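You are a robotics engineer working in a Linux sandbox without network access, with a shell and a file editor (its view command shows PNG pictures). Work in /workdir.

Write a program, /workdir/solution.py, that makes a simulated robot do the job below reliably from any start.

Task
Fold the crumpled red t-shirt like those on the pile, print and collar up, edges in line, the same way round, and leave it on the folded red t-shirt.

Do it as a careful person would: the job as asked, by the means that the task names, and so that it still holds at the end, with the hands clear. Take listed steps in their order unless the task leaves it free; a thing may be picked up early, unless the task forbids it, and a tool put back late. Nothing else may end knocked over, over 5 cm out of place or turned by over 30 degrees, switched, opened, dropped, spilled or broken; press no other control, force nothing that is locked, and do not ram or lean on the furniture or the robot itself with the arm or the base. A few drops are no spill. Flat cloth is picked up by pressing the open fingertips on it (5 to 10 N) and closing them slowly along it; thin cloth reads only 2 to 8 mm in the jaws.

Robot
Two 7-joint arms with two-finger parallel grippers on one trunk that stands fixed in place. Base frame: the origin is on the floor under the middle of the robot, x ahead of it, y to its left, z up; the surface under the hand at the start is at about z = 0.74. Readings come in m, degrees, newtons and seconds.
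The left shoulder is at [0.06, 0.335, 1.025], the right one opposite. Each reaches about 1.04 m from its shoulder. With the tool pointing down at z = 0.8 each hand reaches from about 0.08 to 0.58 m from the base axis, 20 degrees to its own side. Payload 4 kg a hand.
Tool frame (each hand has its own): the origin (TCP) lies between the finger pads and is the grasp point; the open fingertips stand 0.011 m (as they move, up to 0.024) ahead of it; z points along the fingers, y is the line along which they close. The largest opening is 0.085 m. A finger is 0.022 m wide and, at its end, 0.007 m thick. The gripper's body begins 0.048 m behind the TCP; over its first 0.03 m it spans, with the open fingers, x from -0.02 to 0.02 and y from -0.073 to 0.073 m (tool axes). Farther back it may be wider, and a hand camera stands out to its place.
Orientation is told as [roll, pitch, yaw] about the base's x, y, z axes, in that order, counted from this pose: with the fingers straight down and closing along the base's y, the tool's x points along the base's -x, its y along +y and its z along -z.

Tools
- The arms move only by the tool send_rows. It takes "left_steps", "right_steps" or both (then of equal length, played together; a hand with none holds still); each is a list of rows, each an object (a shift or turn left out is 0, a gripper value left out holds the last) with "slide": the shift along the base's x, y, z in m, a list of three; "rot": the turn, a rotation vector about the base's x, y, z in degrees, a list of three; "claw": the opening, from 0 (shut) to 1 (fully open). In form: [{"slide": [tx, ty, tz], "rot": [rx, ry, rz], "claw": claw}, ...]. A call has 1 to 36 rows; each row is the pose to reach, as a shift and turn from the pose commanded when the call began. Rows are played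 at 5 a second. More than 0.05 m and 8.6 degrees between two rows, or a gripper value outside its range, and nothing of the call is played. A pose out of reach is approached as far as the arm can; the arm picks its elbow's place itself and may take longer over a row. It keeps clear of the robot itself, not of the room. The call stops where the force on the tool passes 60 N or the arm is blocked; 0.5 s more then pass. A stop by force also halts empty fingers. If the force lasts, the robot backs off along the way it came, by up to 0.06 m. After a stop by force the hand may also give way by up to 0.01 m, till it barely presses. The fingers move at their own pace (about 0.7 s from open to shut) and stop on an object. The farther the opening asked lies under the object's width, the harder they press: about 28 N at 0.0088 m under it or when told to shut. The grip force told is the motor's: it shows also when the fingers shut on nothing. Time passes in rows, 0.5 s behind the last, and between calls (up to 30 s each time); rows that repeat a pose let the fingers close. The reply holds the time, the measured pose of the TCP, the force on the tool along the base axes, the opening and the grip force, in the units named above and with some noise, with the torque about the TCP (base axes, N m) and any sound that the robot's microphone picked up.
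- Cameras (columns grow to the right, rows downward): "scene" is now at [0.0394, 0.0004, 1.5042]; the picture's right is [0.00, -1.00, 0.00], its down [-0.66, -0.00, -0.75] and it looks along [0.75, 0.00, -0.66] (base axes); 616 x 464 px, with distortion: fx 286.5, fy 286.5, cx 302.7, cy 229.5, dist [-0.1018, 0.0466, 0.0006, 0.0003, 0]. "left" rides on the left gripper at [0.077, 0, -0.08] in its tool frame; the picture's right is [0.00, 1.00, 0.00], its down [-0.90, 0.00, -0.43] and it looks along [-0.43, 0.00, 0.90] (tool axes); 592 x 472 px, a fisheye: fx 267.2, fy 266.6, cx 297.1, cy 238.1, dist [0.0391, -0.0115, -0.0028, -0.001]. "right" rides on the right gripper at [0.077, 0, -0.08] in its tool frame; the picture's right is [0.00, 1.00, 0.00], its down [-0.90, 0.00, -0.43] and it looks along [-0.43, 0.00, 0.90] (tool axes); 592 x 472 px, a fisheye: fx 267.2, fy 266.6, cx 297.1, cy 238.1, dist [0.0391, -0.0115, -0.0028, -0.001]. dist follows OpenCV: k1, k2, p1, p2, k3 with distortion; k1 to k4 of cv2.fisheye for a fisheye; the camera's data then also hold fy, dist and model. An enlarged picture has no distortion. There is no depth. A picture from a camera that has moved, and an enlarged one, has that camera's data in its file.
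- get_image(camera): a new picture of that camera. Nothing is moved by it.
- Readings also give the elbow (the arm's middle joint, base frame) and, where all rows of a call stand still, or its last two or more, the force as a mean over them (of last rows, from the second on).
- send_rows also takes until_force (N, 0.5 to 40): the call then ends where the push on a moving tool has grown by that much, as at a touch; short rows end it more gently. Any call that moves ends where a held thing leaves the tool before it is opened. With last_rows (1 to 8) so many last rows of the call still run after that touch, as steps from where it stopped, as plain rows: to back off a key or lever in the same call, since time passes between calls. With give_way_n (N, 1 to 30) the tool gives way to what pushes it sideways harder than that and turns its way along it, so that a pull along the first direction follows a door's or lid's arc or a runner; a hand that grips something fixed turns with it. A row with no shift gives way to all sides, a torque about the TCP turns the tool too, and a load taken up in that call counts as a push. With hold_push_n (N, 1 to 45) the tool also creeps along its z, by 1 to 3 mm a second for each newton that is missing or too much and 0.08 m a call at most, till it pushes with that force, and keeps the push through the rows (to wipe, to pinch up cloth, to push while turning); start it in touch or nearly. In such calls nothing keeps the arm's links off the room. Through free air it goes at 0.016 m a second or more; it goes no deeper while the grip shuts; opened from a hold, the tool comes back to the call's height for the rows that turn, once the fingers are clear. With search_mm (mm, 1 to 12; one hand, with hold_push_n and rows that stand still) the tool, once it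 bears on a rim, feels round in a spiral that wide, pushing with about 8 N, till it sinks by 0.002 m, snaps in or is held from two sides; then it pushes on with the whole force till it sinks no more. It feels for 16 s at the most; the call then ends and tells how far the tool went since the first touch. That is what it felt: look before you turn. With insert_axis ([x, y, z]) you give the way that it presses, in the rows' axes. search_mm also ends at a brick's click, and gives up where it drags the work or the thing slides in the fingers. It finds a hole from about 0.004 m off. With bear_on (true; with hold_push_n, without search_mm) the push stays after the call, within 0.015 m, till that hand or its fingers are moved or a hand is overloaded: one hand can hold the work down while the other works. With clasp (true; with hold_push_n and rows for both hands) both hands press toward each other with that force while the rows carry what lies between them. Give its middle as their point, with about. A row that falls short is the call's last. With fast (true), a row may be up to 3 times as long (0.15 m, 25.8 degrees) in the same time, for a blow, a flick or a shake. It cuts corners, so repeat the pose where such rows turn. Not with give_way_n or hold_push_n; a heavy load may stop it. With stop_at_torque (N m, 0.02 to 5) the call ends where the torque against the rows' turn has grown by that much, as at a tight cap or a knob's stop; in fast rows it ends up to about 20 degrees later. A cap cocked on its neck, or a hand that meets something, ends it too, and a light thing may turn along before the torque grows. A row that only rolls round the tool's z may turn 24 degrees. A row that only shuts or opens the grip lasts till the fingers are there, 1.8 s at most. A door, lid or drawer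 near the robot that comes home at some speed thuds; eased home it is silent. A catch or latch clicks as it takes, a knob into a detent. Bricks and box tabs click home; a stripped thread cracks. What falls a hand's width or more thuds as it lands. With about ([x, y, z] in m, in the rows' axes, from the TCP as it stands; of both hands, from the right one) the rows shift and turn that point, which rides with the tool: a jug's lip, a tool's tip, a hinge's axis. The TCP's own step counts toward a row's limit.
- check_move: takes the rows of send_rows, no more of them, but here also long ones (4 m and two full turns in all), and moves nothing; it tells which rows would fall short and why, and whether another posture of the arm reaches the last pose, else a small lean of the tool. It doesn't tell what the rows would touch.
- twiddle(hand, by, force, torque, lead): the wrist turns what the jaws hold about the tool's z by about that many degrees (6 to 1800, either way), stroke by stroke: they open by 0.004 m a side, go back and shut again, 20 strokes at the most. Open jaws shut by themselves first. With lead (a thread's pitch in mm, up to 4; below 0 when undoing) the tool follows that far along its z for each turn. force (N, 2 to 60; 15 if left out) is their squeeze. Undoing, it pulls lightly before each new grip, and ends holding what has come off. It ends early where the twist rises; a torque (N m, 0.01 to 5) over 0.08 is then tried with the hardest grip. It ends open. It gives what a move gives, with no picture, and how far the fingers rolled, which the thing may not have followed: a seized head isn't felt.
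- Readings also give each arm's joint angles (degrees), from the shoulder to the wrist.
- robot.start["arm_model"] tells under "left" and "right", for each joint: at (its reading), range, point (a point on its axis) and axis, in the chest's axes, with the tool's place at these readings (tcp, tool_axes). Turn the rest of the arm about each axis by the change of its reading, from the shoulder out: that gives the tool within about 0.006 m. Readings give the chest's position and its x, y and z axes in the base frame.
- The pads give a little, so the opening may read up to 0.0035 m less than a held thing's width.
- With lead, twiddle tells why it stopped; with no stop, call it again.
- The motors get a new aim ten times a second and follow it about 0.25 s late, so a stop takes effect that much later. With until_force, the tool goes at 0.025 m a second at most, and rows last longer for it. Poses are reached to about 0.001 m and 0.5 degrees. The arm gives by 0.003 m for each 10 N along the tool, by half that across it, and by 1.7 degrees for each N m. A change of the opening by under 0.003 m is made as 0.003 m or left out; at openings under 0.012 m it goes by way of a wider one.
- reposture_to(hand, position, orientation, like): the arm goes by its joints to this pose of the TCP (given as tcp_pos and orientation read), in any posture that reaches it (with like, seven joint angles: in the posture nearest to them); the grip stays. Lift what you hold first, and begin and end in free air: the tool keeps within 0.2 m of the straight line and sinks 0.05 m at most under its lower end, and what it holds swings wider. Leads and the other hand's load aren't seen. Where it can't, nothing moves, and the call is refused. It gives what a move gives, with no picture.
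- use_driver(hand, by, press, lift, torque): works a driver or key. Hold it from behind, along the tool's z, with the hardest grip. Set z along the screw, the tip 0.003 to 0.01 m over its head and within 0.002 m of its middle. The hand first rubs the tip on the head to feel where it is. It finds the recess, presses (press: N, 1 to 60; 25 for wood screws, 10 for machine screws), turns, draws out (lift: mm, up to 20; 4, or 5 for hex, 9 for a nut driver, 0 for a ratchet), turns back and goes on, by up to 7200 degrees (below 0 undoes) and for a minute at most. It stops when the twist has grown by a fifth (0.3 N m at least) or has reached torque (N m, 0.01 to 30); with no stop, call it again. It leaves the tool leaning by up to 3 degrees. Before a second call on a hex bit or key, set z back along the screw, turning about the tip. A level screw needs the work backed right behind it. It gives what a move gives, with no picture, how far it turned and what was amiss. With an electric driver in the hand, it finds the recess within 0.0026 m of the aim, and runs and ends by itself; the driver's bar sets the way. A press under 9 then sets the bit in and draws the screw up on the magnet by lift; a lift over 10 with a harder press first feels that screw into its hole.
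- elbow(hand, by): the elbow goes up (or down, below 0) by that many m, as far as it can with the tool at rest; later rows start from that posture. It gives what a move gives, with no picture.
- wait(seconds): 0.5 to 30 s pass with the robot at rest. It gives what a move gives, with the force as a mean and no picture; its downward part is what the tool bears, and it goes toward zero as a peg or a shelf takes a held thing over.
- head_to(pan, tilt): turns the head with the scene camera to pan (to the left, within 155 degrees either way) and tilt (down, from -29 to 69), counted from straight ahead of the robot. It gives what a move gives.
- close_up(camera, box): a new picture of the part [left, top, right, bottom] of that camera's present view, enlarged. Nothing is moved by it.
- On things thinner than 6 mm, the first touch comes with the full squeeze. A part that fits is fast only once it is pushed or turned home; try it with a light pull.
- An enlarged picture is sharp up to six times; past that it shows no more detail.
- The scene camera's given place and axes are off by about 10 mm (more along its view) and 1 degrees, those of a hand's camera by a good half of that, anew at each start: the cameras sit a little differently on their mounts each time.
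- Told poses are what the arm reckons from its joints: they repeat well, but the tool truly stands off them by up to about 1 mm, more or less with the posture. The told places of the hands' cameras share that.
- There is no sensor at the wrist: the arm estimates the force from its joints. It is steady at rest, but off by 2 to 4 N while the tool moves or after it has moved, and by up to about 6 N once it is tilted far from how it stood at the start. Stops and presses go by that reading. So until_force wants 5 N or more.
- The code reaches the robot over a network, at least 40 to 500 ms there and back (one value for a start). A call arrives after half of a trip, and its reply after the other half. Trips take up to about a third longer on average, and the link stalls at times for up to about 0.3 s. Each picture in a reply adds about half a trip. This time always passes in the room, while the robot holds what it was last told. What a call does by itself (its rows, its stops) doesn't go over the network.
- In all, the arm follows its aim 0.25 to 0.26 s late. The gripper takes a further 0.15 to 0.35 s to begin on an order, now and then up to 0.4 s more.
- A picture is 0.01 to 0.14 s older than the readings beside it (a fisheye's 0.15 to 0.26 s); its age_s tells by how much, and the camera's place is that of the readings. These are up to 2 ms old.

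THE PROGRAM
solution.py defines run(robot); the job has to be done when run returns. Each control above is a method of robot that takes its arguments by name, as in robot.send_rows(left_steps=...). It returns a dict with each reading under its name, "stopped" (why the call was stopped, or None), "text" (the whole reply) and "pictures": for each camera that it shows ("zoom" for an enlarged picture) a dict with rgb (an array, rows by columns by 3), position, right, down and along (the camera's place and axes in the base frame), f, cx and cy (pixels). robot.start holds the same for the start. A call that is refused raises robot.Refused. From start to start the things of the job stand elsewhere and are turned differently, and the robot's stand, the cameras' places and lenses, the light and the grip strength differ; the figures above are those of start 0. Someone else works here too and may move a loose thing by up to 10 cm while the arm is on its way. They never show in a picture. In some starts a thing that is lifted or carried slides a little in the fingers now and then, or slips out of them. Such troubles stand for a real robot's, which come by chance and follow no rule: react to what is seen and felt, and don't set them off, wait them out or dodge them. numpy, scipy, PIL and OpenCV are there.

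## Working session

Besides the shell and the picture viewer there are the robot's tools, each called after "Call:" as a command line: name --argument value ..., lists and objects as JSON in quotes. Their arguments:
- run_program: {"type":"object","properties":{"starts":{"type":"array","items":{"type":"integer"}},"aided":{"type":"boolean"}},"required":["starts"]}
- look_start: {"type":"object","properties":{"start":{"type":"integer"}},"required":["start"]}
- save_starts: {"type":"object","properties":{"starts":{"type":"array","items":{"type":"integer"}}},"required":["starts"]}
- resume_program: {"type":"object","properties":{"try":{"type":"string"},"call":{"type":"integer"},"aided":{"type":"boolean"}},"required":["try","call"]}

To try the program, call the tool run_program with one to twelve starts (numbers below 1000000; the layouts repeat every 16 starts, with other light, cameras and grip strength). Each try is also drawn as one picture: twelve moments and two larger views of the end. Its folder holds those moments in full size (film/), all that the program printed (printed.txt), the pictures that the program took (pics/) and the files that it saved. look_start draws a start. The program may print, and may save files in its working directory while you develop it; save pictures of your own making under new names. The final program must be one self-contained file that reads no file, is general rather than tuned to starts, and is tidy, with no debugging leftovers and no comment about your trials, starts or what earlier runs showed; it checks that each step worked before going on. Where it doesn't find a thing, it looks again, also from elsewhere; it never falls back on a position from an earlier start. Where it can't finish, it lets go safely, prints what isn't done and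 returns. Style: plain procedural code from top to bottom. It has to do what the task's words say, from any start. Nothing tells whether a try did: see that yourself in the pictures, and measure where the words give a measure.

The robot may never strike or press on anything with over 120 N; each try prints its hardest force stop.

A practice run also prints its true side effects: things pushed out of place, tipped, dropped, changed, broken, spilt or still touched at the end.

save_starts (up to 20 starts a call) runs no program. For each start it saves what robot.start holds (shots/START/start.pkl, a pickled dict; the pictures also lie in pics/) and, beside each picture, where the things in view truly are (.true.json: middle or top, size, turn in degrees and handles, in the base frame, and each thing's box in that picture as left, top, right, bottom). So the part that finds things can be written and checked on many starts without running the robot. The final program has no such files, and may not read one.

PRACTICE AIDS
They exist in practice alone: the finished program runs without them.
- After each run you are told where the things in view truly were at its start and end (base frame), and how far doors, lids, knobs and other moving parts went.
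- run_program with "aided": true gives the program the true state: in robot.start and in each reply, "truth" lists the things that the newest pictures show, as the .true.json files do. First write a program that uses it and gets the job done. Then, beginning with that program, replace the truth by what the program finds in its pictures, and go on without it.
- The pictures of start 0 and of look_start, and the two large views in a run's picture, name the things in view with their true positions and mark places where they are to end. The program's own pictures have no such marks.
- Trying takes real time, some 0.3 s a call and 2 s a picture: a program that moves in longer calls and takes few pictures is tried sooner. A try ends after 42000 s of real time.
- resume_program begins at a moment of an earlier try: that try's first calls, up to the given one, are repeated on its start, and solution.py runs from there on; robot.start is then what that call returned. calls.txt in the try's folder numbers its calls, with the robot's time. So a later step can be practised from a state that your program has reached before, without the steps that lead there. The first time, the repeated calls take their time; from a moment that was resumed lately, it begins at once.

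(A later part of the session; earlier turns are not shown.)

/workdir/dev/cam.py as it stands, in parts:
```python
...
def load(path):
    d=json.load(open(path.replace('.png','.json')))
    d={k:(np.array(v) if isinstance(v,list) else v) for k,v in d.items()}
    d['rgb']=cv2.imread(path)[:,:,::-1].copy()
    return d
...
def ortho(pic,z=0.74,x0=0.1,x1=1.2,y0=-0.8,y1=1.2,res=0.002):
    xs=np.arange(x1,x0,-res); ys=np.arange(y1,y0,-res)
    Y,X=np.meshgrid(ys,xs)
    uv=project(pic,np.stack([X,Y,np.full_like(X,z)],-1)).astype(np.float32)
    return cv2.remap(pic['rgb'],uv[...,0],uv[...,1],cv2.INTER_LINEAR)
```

View /tmp/m.png

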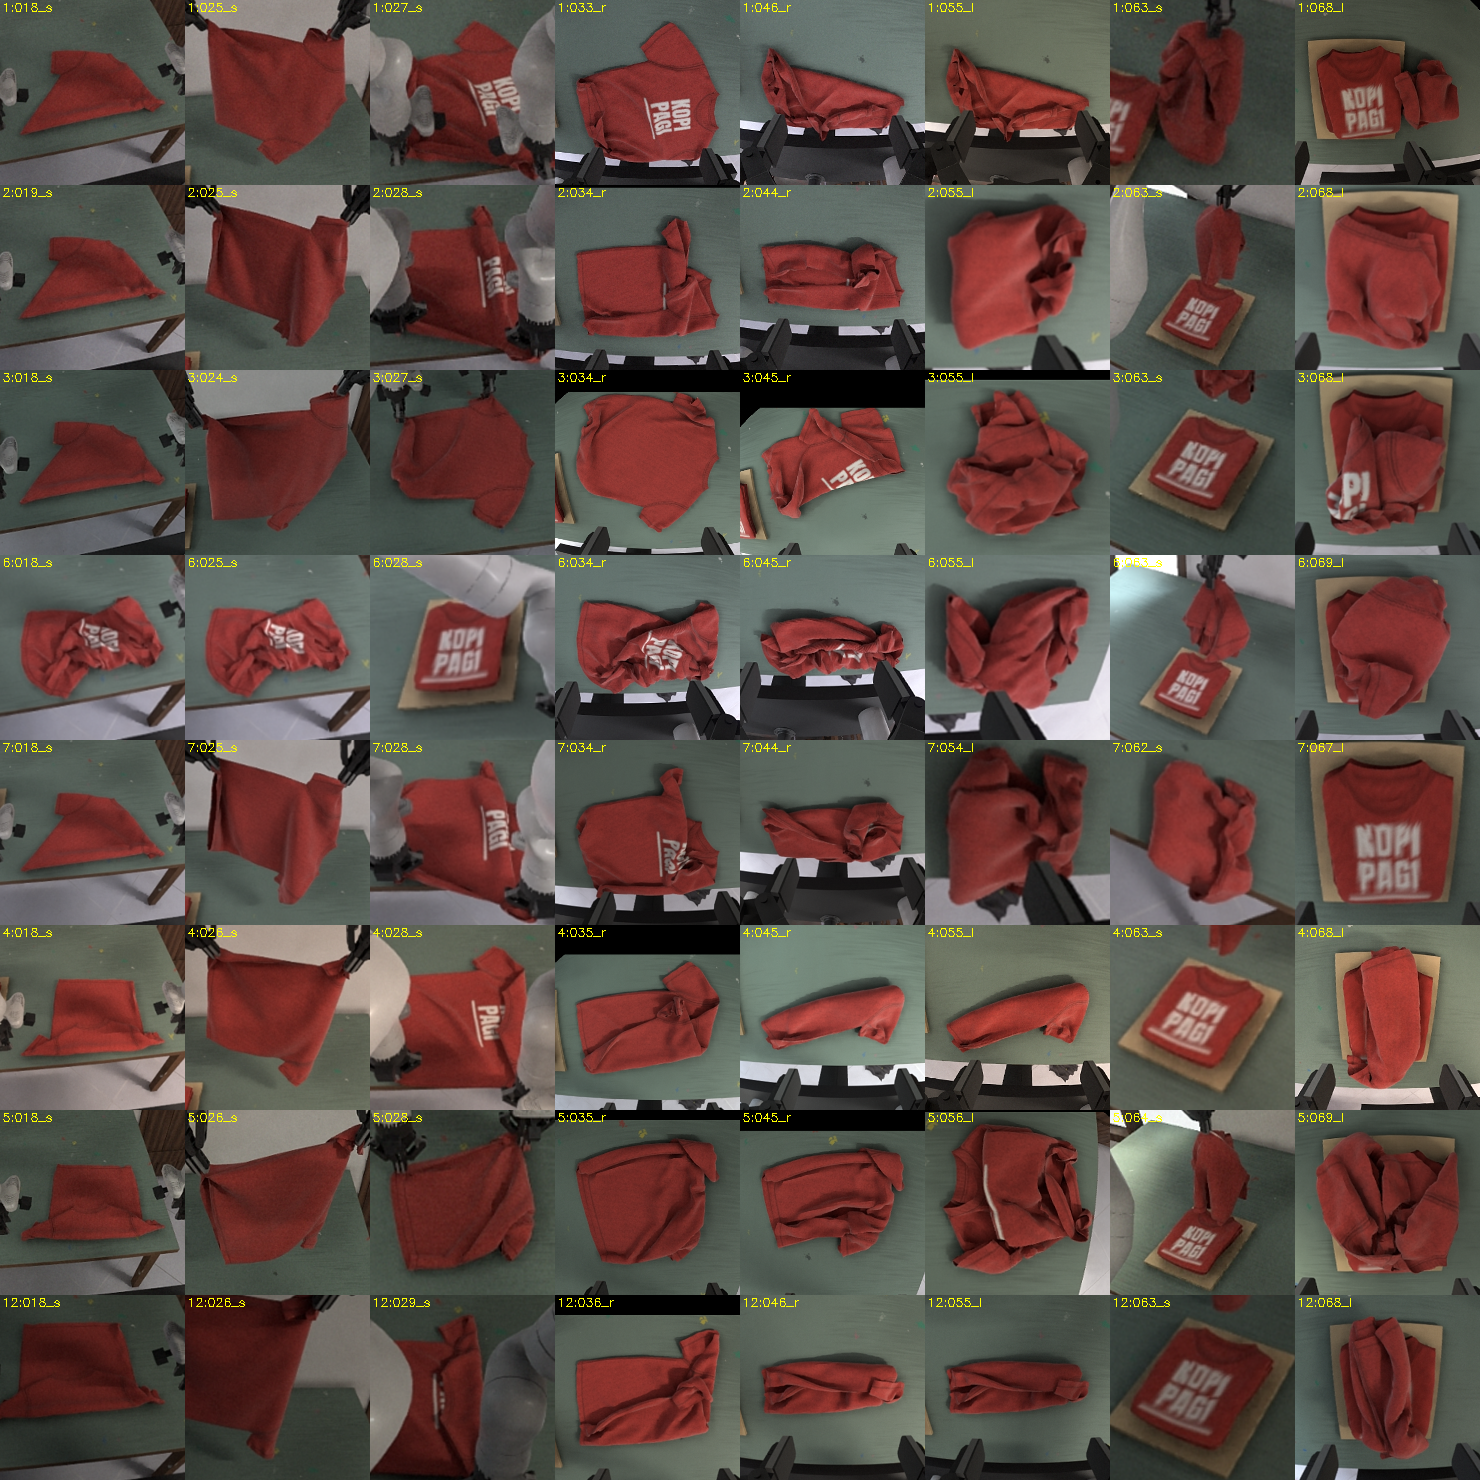

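```bash
cd /workdir/dev; grep -B1 -A4 -E "stop=stopped" ../runs/007_start{6,15}/log.txt | cut -d/ -f3- | cut -c1-200 | grep -v truth; for s in 1 2 3 4 5 6 7 8 0 12 14 15; do echo -n "$s: "; awk '/^\[/{tag=$1} /^     [lr] /{ if (tag=="[hang]"||tag=="[fold]"||tag=="[over]"||tag=="[lift]") {match($0,/w=[0-9.]+ g=[0-9]+/); printf "%s%s%s ", substr(tag,2,2),$1,substr($0,RSTART+6,RLENGTH-6)}} END{print ""}' ../runs/007_start$s/log.txt | sed 's/ g=/\//g'; done;  python3 strip.py 007 15 2,3,4,5,6 310
```

```text
007_start6/log.txt-     r 0.440 -0.138 0.822 -25 0 2 F=[-1.2, -25.4, -5.0] w=0.0340 g=0 q=[70, 55, 75, 110, -61, 67, 6]
007_start6/log.txt:[pinch] t=39.4 real=697 stop=stopped in row 1 (left hand): the arm was blocked (hand on the other a
007_start6/log.txt-     l 0.482 -0.016 0.822 -23 -0 -3 F=[-1.5, 0.1, 1.2] w=0.0360 g=0 q=[9, 58, -57, 83, 49, 64, -51]
007_start6/log.txt-     r 0.440 -0.137 0.823 -25 0 2 F=[-1.2, -0.6, -0.7] w=0.0356 g=0 q=[69, 54, 75, 111, -61, 67, 6]
007_start6/log.txt-     ! left hand out of reach, approached as far as the arm can: row 1 (row 1: the arm would meet the other arm; short by 0.023 m and 1.0 degrees)
007_start6/log.txt-     ! right hand out of reach, approached as far as the arm can: row 1 (row 1: the arm would meet the other arm; short by 0.022 m and 2.0 degrees)
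--
007_start6/log.txt-frame [ 0.33964884 -0.0321675 ] [ 0.09140321 -0.99581396] [0.99581396 0.09140321] sleeve 0.2825658205266117 0.15919011576482764 neck 0.27768777530785727 -0.036181849150417535
007_start6/log.txt:[fold] t=50.5 real=707 stop=stopped in row 4 (left hand): the force on the tool passed its limit a
007_start6/log.txt-     l 0.297 0.067 0.744 -0 -13 -0 F=[-7.4, -1.0, -5.8] w=0.0759 g=1 q=[7, 56, -50, 113, 45, 44, -84]
007_start6/log.txt-     r 0.261 -0.207 0.776 0 -19 -7 F=[-0.6, 0.1, -1.8] w=0.0356 g=0 q=[64, 46, 52, 128, -43, 53, 21]
007_start6/log.txt-     ! stops so far: 2, the hardest at 76 N
007_start6/log.txt-[release] t=53.2 real=709 stop=
--
007_start15/log.txt-     r 0.369 0.071 0.770 104 -8 34 F=[-0.6, -0.1, 2.8] w=0.0020 g=8 q=[7, 54, -38, 111, -16, 10, 90]
007_start15/log.txt:[turn] t=78.0 real=1336 stop=stopped in row 18 (right hand): the held thing left the tool; the comm
007_start15/log.txt-     l 0.527 0.092 1.185 -0 6 -3 F=[0.3, -0.5, 2.0] w=0.0041 g=18 q=[20, 27, -13, 46, 6, 100, -30]
007_start15/log.txt-     r 0.534 -0.204 1.179 179 -9 34 F=[0.4, 0.4, 0.5] w=0.0000 g=17 q=[-28, 39, -59, 51, -1, 100, 156]
007_start15/log.txt:[hang] t=79.1 real=1360 stop=stopped in row 1 (right hand): the held thing left the tool; the comma
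007_start15/log.txt-     l 0.527 0.093 1.209 -0 8 -6 F=[-0.8, -0.9, 3.4] w=0.0041 g=18 q=[18, 25, -14, 45, 4, 99, -29]
007_start15/log.txt-     r 0.531 -0.202 1.203 179 -4 31 F=[-0.9, 0.2, 0.2] w=0.0000 g=18 q=[-28, 34, -59, 50, 0, 100, 155]
007_start15/log.txt-[lay] t=87.0 real=1495 stop=
--
007_start15/log.txt-     ! left hand out of reach, approached as far as the arm can: row 2 (row 2: the arm would meet the other arm; short by 0.008 m and 3.0 degrees)
007_start15/log.txt:[fold] t=117.1 real=1668 stop=stopped in row 4 (right hand): the force on the tool passed its limit 
007_start15/log.txt-     l 0.486 0.035 0.818 1 -1 -16 F=[-0.6, -1.0, 1.3] w=0.0357 g=0 q=[-4, 51, -50, 97, 35, 40, -58]
007_start15/log.txt-     r 0.457 -0.001 0.837 41 -4 13 F=[-0.3, -0.6, 0.3] w=0.0360 g=0 q=[4, 48, -45, 93, 26, 46, -14]
007_start15/log.txt-     ! stops so far: 1, the hardest at 75 N
007_start15/log.txt-[release] t=120.0 real=1673 stop=
1: lir36/36 hal24/16 har36/36 hal40/36 har32/36 fol36/36 for32/36 fol27/37 for36/11 fol60/0 for52/0 lil40/35 ovl40/36 
2: lir41/22 hal27/7 har41/22 hal35/21 har41/6 fol32/21 for41/6 fol35/7 for65/10 fol49/14 lil51/22 ovl49/22 
3: lir49/4 hal29/8 har49/3 hal40/29 har43/6 fol40/28 for43/6 fol36/28 for49/4 fol32/7 lil76/27 ovl68/24 
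4: lir36/44 hal36/12 har32/44 hal36/44 har36/44 fol36/44 for36/44 fol32/44 for32/44 fol00/35 for00/36 lil67/27 ovl63/26 
5: lir35/35 hal35/3 har35/35 hal27/34 har45/35 fol27/35 for45/35 fol35/35 for35/35 fol35/35 for32/35 lil40/10 ovl40/10 
6: lir63/13 hal40/20 har36/20 hal60/0 har56/0 fol59/1 for56/0 fol26/17 for56/14 fol17/20 for43/20 lil16/15 ovl09/13 
7: lir45/5 hal32/4 har45/5 hal35/21 har40/9 fol35/20 for35/8 fol45/14 for65/11 fol32/23 for20/7 lil00/18 ovl00/19 
8: lir36/32 hal33/4 har36/32 hal40/32 har43/3 fol40/32 for33/32 fol40/32 for33/31 fol00/24 for40/32 lil00/26 ovl00/26 
0: lir48/7 hal29/25 har48/6 hal40/21 har36/9 fol36/19 for36/9 fol36/28 for32/28 fol00/23 for00/20 lil00/23 ovl00/23 
12: lir48/4 hal44/20 har48/4 hal27/33 har32/32 fol27/33 for27/33 fol32/33 for36/9 fol64/0 for56/0 lil72/29 ovl64/27 
14: lir36/36 hal20/36 har36/36 hal32/36 har32/34 fol32/36 for32/34 fol32/36 for32/36 fol00/27 for36/36 lil00/29 ovl00/30 
15: lir41/21 hal41/20 har41/21 hal32/20 har32/20 hal41/18 har00/18 fol41/18 for00/17 fol60/0 for60/0 fol57/0 for60/0 lil00/17 ovl00/17 
```

View /tmp/m.png

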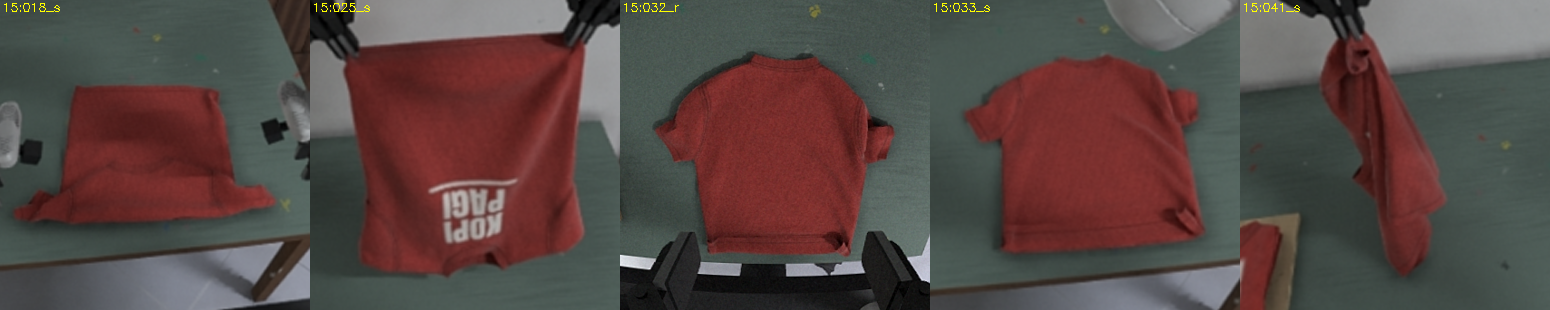

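```bash
cd /workdir/dev; python3 -c "
from cam import *
a=ortho(load('../runs/007_start15/pics/032_right.png'),0.745,0.28,0.80,-0.33,0.23,0.0008)[:,:,::-1]
a=np.clip(a*1.5,0,255).astype(np.uint8)
b=cv2.imread('../runs/007_start15/pics/025_scene.png')[60:330,170:440]
cv2.imwrite('/tmp/m.png',np.hstack([a,np.clip(cv2.resize(b,(a.shape[0],)*2,interpolation=cv2.INTER_CUBIC)*1.3,0,255).astype(np.uint8)]))
"; cat ../runs/007_start15/calls.txt | head -32 | tr '\n' ';'; grep -E "^\[|truth" ../runs/007_start15/log.txt | head -32 | cut -c1-170
```

```text
1 3.6 s send_rows;2 4.6 s send_rows;3 8.4 s send_rows;4 12.2 s send_rows;5 16.2 s send_rows;6 16.5 s get_image;7 18.9 s send_rows;8 21.9 s send_rows;9 25.1 s send_rows;10 26.6 s head_to;11 26.9 s get_image;12 30.9 s send_rows;13 34.0 s send_rows;14 34.3 s get_image;15 37.5 s send_rows;16 41.3 s send_rows;17 45.4 s send_rows;18 46.8 s head_to;19 47.0 s get_image;20 52.8 s send_rows;21 56.0 s send_rows;22 59.0 s send_rows;23 61.5 s send_rows;24 61.8 s get_image;25 62.2 s get_image;26 65.8 s send_rows;27 73.3 s send_rows;28 78.0 s send_rows;29 79.1 s send_rows;30 80.5 s head_to;31 80.8 s get_image;32 87.0 s send_rows;[above] t=3.6 real=3 stop=
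[above] t=4.6 real=3 stop=
[pinch] t=8.4 real=68 stop=
[lift] t=12.2 real=154 stop=
[lay] t=16.2 real=236 stop=
   truth scene own [[0.51, -0.127, 0.744], [0.461, 0.061, 0.751], [0.638, 0.001, 0.741], [0.5, -0.341, 0.768]] neck [0.567, -0.179, 0.744] open 0.48 top 0.803
[above] t=18.9 real=295 stop=
[pinch] t=21.9 real=374 stop=
[hang] t=25.1 real=456 stop=
   truth scene own [[0.605, -0.212, 0.846], [0.601, 0.074, 0.816], [0.621, 0.172, 1.097], [0.62, -0.246, 1.097]] neck [0.64, -0.046, 1.039] open 0.14 top 1.135
[lay] t=30.9 real=597 stop=
[release] t=34.0 real=648 stop=
   truth scene own [[0.587, -0.224, 0.75], [0.633, 0.085, 0.746], [0.362, 0.181, 0.752], [0.364, -0.251, 0.749]] neck [0.431, -0.036, 0.746] open 0.7 top 0.775
[above] t=37.5 real=652 stop=
[pinch] t=41.3 real=721 stop=
[hang] t=45.4 real=804 stop=
   truth scene own [[0.635, -0.19, 1.19], [0.634, 0.085, 1.181], [0.623, 0.114, 0.858], [0.628, -0.215, 0.863]] neck [0.602, -0.06, 0.789] open 0.18 top 1.201
[lay] t=52.8 real=965 stop=
[release] t=56.0 real=1021 stop=
[park] t=59.0 real=1024 stop=
[look] t=61.5 real=1026 stop=
   truth right own [[0.336, -0.178, 0.771], [0.347, 0.092, 0.754], [0.568, 0.147, 0.742], [0.563, -0.24, 0.741]] neck [0.685, -0.061, 0.743] open 0.81 top 0.775
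   truth scene own [[0.336, -0.178, 0.771], [0.347, 0.092, 0.754], [0.568, 0.147, 0.742], [0.563, -0.24, 0.741]] neck [0.685, -0.061, 0.743] open 0.81 top 0.775
[above] t=65.8 real=1031 stop=
[pinch] t=73.3 real=1215 stop=
[turn] t=78.0 real=1336 stop=stopped in row 18 (right hand): the held thing left the tool; the comm
[hang] t=79.1 real=1360 stop=stopped in row 1 (right hand): the held thing left the tool; the comma
   truth scene own [[0.492, 0.102, 0.742], [0.486, 0.106, 0.9], [0.507, 0.082, 1.156], [0.609, 0.084, 0.764]] neck [0.584, 0.131, 0.982] open 0.12 top 1.197
[lay] t=87.0 real=1495 stop=
   truth scene own [[0.596, 0.043, 0.742], [0.474, 0.025, 0.741], [0.244, 0.037, 0.729], [0.666, 0.052, 0.741]] neck [0.455, 0.134, 0.743] open 0.35 top 0.789
[fold] t=90.1 real=1549 stop=
[release] t=94.3 real=1638 stop=
```

View /tmp/m.png

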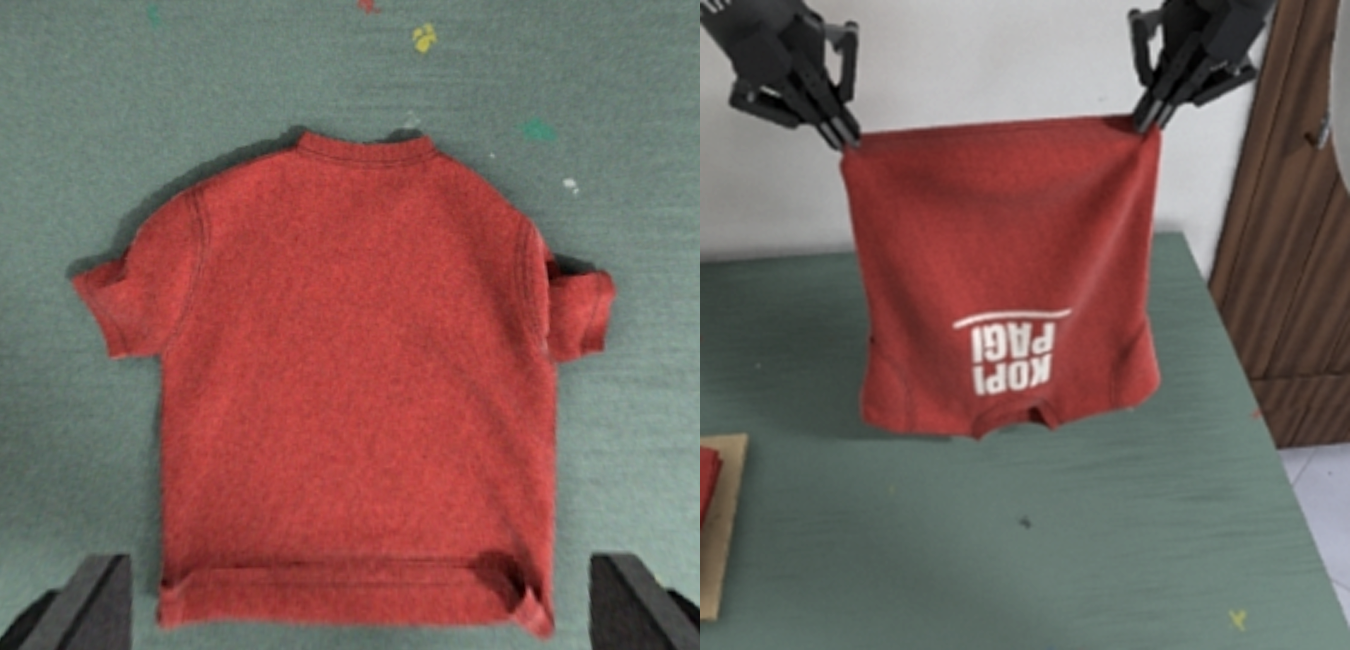

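```bash
cd /workdir; ls; ls dev runs; cat dev/base.py dev/cam.py dev/prim.py dev/mk.sh
```

```text
dev
pics
runs
shots
solution.py
start0
dev:
base.py
cam.py
e2.py
e3.py
e4.py
e5.py
kin.py
mk.sh
mock.py
mont.py
prim.py
strip.py
t5.py

runs:
002_start1
003_start1
003_start4
003_start7
004_start1
004_start12
004_start2
004_start4
004_start5
004_start7
005_start1
005_start12
005_start2
005_start4
005_start5
005_start7
006_start0
006_start2
006_start5
007_start0
007_start1
007_start12
007_start14
007_start15
007_start2
007_start3
007_start4
007_start5
007_start6
007_start7
007_start8
import time
import numpy as np
import cv2
from scipy.spatial.transform import Rotation

DOWN = np.diag([-1.0, 1.0, -1.0])
SIDE = {'left': 1, 'right': -1}
S = {}


def log(*a):
    with open('log.txt', 'a') as f:
        print(*a, file=f)


def pose(x, y, z, yaw=0.0, lean=(0.0, 0.0), claw=np.nan):
    return np.array([x, y, z, yaw, lean[0], lean[1], claw], float)


def rot_of(p):
    return Rotation.from_rotvec([p[5], -p[4], 0], degrees=True) * Rotation.from_euler('z', p[3] + 180, degrees=True)


def measured(h, near=0.0):
    r = S['last']
    R = Rotation.from_euler('xyz', r[h + '_orientation'], degrees=True)
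    z = R.apply([0, 0, -1])
    s = np.hypot(z[0], z[1])
    lean = z[:2] / max(s, 1e-9) * np.degrees(np.arctan2(s, -z[2]))
    yaw = (Rotation.from_rotvec([lean[1], -lean[0], 0], degrees=True).inv() * R).as_euler('xyz', degrees=True)[2] - 180
    yaw = near + (yaw - near + 180) % 360 - 180
    return pose(*r[h + '_tcp_pos'], yaw, lean)


def init(robot):
    S['robot'] = robot
    S['cmd'] = {}
    S['t0'] = time.time()
    take(robot.start)
    for h in SIDE:
        q = robot.start[h + '_joint angles']
        p = robot.start[h + '_tcp_pos']
        az = np.degrees(np.arctan2(p[1] - 0.335 * SIDE[h], p[0] - 0.06))
        S['cmd'][h] = measured(h, az - SIDE[h] * q[6])


def take(reply):
    S['last'] = reply
    return reply


def status(tag='', hands=('left', 'right')):
    r = S['last']
    s = '[%s] t=%.1f real=%.0f stop=%s' % (tag, r['t'], time.time() - S['t0'], (r.get('stopped') or '')[:70])
    for h in hands:
        s += '\n     %s %s F=%s w=%.4f g=%.0f q=%s' % (h[0], ' '.join(['%.3f' % v for v in measured(h)[:3]] + ['%.0f' % v for v in measured(h)[3:6]]), r[h + '_ft_force'], r[h + '_gripper_width'], r[h + '_gripper_force'], [int(a) for a in r[h + '_joint angles']])
    known = ('t:', 'left_', 'right_', 'chest', 'head pan', 'right joints allow', 'left joints allow')
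    for line in r['text'].split('\n'):
        if line and not line.startswith(known + ('stopped in',)):
            s += '\n     ! ' + line
    log(s)


def truth(name='red t-shirt'):
    for t in S['last'].get('truth') or []:
        if t['name'] == name:
            return t


def play(paths, tag='', **kw):
    n = max(len(p) for p in paths.values())
    for a in range(0, n, 36):
        args = {}
        for h, path in paths.items():
            path = list(path) + [path[-1]] * (n - len(path))
            p0 = S['cmd'][h]
            rows = []
            for p in path[a:a + 36]:
                row = {'slide': (p[:3] - p0[:3]).tolist(), 'rot': (rot_of(p) * rot_of(p0).inv()).as_rotvec(degrees=True).tolist()}
                if not np.isnan(p[6]):
                    row['claw'] = float(np.clip(p[6], 0, 1))
                rows.append(row)
            args[h + '_steps'] = rows
            S['cmd'][h] = np.r_[p[:6], np.nan]
        reply = take(S['robot'].send_rows(**args, **kw))
        for h in paths:
            p = measured(h, S['cmd'][h][3])
            if reply['stopped'] or 'hold_push_n' in kw or 'out of reach' in reply['text'] or np.linalg.norm(p[:3] - S['cmd'][h][:3]) > 0.012:
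                S['cmd'][h] = p
        status(tag, list(paths))
        if reply['stopped'] or 'out of reach' in reply['text']:
            break
    return reply


def at(h, dx=0.0, dy=0.0, dz=0.0, claw=np.nan):
    p = S['cmd'][h].copy()
    p[:3] += [dx, dy, dz]
    p[6] = claw
    return p


def move(step=0.045, ang=8.0, tag='', hold=0, **kw):
    ways = {h: kw.pop(h) for h in SIDE if h in kw}
    ways = {h: (w if isinstance(w, list) else [w]) for h, w in ways.items()}
    cur = {h: S['cmd'][h] for h in ways}
    paths = {h: [] for h in ways}
    for k in range(max(len(w) for w in ways.values())):
        goal = {h: w[min(k, len(w) - 1)] for h, w in ways.items()}
        n = 1
        for h, p in goal.items():
            d = p - cur[h]
            n = max(n, int(np.ceil(np.linalg.norm(d[:3]) / step)), int(np.ceil(np.linalg.norm(d[3:6]) / ang)))
        for h, p in goal.items():
            for i in range(1, n + 1):
                paths[h].append(np.r_[cur[h][:6] + (p[:6] - cur[h][:6]) * i / n, p[6]])
            cur[h] = p
    for h in paths:
        paths[h] += [paths[h][-1]] * hold
    return play(paths, tag=tag, **kw)


def snap(cam):
    r = take(S['robot'].get_image(camera=cam))
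    t = truth()
    if t:
        log('   truth', cam, 'own', t.get('own_corners'), 'neck', t.get('neck'), 'open', t.get('lies_open'), 'top', t.get('top_z'))
    return r['pictures'][cam]


def zoom(cam, box):
    return take(S['robot'].close_up(camera=cam, box=[int(b) for b in box]))['pictures']['zoom']


def head(pan, tilt):
    take(S['robot'].head_to(pan=pan, tilt=tilt))


def fold180(a, near=0.0):
    return near + (a - near + 90) % 180 - 90

import numpy as np, cv2, json
def load(path):
    d=json.load(open(path.replace('.png','.json')))
    d={k:(np.array(v) if isinstance(v,list) else v) for k,v in d.items()}
    d['rgb']=cv2.imread(path)[:,:,::-1].copy()
    return d
def project(pic, P):
    P=np.asarray(P,float)
    d=P-pic['position']
    x,y,z=d@pic['right'],d@pic['down'],d@pic['along']
    z=np.maximum(z,1e-4)
    a,b=x/z,y/z
    k=pic.get('dist')
    if k is not None and pic.get('model')=='fisheye':
        r=np.hypot(a,b)+1e-12; t=np.arctan(r)
        s=t*(1+k[0]*t**2+k[1]*t**4+k[2]*t**6+k[3]*t**8)/r
        a,b=a*s,b*s
    elif k is not None:
        r2=a*a+b*b; s=1+k[0]*r2+k[1]*r2**2+k[4]*r2**3
        a,b=a*s+2*k[2]*a*b+k[3]*(r2+2*a*a), b*s+k[2]*(r2+2*b*b)+2*k[3]*a*b
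    return np.stack([pic['cx']+pic['f']*a, pic['cy']+pic.get('fy',pic['f'])*b],-1)
def rays(pic, uv):
    uv=np.asarray(uv,float).reshape(-1,1,2)
    K=np.array([[pic['f'],0,pic['cx']],[0,pic.get('fy',pic['f']),pic['cy']],[0,0,1]])
    k=pic.get('dist')
    if k is None: n=(uv.reshape(-1,2)-[pic['cx'],pic['cy']])/[K[0,0],K[1,1]]
    elif pic.get('model')=='fisheye': n=cv2.fisheye.undistortPoints(uv,K,np.array(k,float)).reshape(-1,2)
    else: n=cv2.undistortPoints(uv,K,np.array(k,float)).reshape(-1,2)
    d=n[:,:1]*pic['right']+n[:,1:]*pic['down']+pic['along']
    return d/np.linalg.norm(d,axis=1,keepdims=True)
def onplane(pic,uv,z):
    d=rays(pic,uv); t=(z-pic['position'][2])/d[:,2]
    return pic['position']+d*t[:,None]
def ortho(pic,z=0.74,x0=0.1,x1=1.2,y0=-0.8,y1=1.2,res=0.002):
    xs=np.arange(x1,x0,-res); ys=np.arange(y1,y0,-res)
    Y,X=np.meshgrid(ys,xs)
    uv=project(pic,np.stack([X,Y,np.full_like(X,z)],-1)).astype(np.float32)
    return cv2.remap(pic['rgb'],uv[...,0],uv[...,1],cv2.INTER_LINEAR)
TABLE = 0.74
LIFT = 0.0
OTHER = {'left': 'right', 'right': 'left'}


def unit(v):
    return np.asarray(v, float) / np.linalg.norm(v)


def heading(v):
    return np.degrees(np.arctan2(v[1], v[0]))


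def tip_ahead(claw):
    return np.interp(claw, [0, 0.3, 0.6, 1.0], [0.0245, 0.024, 0.0205, 0.011])


def tool_axis(lean):
    a = np.radians(np.hypot(*lean))
    return np.r_[np.sin(a) * np.array(lean) / max(np.hypot(*lean), 1e-9), -np.cos(a)]


def tips(p, yaw, lean=(0, 0), claw=0.0, keep=False):
    tcp = np.array(p, float) + [0, 0, LIFT] - tool_axis(lean) * tip_ahead(claw)
    return pose(*tcp, yaw, lean, np.nan if keep else claw)


def reach_lean(h, p, along=None, base=(0, 0)):
    """Least lean that brings the wrist within reach."""
    sh = np.array([0.06, 0.335 * SIDE[h], 1.025])
    out = unit((np.array(p) - sh)[:2])
    if along is not None:
        out = np.array(along) * np.sign(np.dot(along, out))
    for a in sorted(range(-40, 81), key=abs):
        lean = np.array(base) + out * a
        z = tool_axis(lean)
        wrist = np.array(p) + [0, 0, LIFT] - 0.334 * z
        d = np.linalg.norm(wrist - sh)
        if not 0.30 < d < 0.705:
            continue
        bend = np.degrees(np.arccos((d * d + 0.314 ** 2 - 0.421 ** 2) / (2 * d * 0.314)))
        if np.degrees(np.arccos(z @ unit(wrist - sh))) - bend < 100:
            return lean
    return np.array(base) + out * 70


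def best_yaw(h, p, closing, prefer=None):
    az = heading(np.array(p[:2]) - [0.06, 0.335 * SIDE[h]])
    return fold180(heading(closing) + 90, az if prefer is None else prefer)


def pinch(grips, claw=0.42, press=0.0):
    """grips: hand -> (p3, yaw, lean)"""
    def P(g, c, dz):
        side = abs(tool_axis(g[2])[:2] @ [np.cos(np.radians(g[1])), np.sin(np.radians(g[1]))]) * 0.011
        return tips(np.array(g[0]) + [0, 0, dz + side - press], g[1], g[2], c)
    move(**{h: [P(g, claw, 0.06)] for h, g in grips.items()}, tag='above', fast=True, step=0.1, ang=20)
    paths = {h: [P(g, claw, 0.03), P(g, claw, 0.010), P(g, claw, 0.002), P(g, claw * 0.85, -0.001), P(g, claw * 0.5, 0.0), P(g, 0, -0.001), P(g, 0, 0.0), P(g, 0, 0.001), P(g, 0, 0.002)] for h, g in grips.items()}
    move(**paths, tag='pinch')


def carry(ways, yaws=None, leans=None, **kw):
    """ways: hand -> list of fingertip points."""
    rows = {}
    for h, pts in ways.items():
        y0, l0 = S['cmd'][h][3], S['cmd'][h][4:6]
        rows[h] = []
        for i, p in enumerate(pts):
            p = np.array(p, float)
            f = (i + 1) / len(pts)
            yaw = y0 if not yaws else y0 + (yaws[h] - y0) * f
            base = (0, 0) if not leans else np.array(leans[h][i] if np.ndim(leans[h]) == 2 else np.array(leans[h]) * f)
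            rows[h].append(tips(p, yaw, reach_lean(h, p, base=base), keep=True))
    return move(**rows, **kw)


def release(sweeps, claw=0.35, rise=0.09):
    rows = {}
    for h, d in sweeps.items():
        d = np.array(d, float)
        rows[h] = [at(h, *(d * f), dz, claw) for f, dz in ((0.02, 0.0), (0.06, 0.0), (0.12, 0.0), (0.3, 0.0), (0.6, 0.0), (1.0, 0.002), (1.15, 0.02), (1.15, 0.055), (1.15, rise))]
        for k, f in ((-2, 0.85), (-1, 0.7)):
            rows[h][k][4:6] = reach_lean(h, rows[h][k][:3], base=rows[h][k][4:6] * f)
    move(**rows, tag='release')


def park(hands=('left', 'right')):
    move(**{h: pose(0.42, 0.42 * SIDE[h], 1.05, fold180(S['cmd'][h][3]), claw=0.42) for h in hands}, tag='park', fast=True, step=0.12, ang=22)


def overhead(h, x, y, z=1.08):
    p = np.array([x, y, z - 0.02])
    move(**{h: tips(p, 0, reach_lean(h, p), 1.0)}, tag='look', fast=True, step=0.12, ang=22, hold=1)
    return snap(h)



def grip_at(h, p, closing, lean=0.0, toward=None, z=0.001):
    """Grip with the jaws closing along `closing`; any lean is about that line."""
    p3 = np.r_[p[:2], TABLE + z]
    across = np.array([-closing[1], closing[0]])
    base = across * np.sign(across @ toward) * lean if lean else (0, 0)
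    return (p3, best_yaw(h, p, closing), reach_lean(h, p3, along=across, base=base))


def fold_over(line_p, inward, pts, V, leans=None, zend=None):
    ways = {}
    zend = V['zend'] if zend is None else zend
    for h, p in pts.items():
        r = (line_p - p) @ inward
        ways[h] = [np.r_[p + inward * (r - np.cos(a) * r - V['short'] * a / np.pi), TABLE + 0.002 + np.sin(a) * r * V['arc'] + zend * a / np.pi] for a in np.linspace(0, np.pi, 9)[1:]]
    if leans is None:
        leans = {h: [S['cmd'][h][4:6] * (1 - f) - inward * V['roll'] * f for f in np.linspace(0, 1, 9)[1:]] for h in pts}
    carry(ways, leans=leans, tag='fold', ang=8.4)
    release({h: inward * V['sweep'] for h in ways}, V['open'])


def tip_of(h):
    p = S['cmd'][h]
    return p[:3] + tool_axis(p[4:6]) * tip_ahead(0) - [0, 0, LIFT]
#!/bin/bash
# usage: mk.sh exp.py [more.py...] -> solution.py
cd /workdir/dev
cat base.py cam.py "$@" > /workdir/solution.py
python3 -c "import ast;ast.parse(open('/workdir/solution.py').read())" && echo built
```

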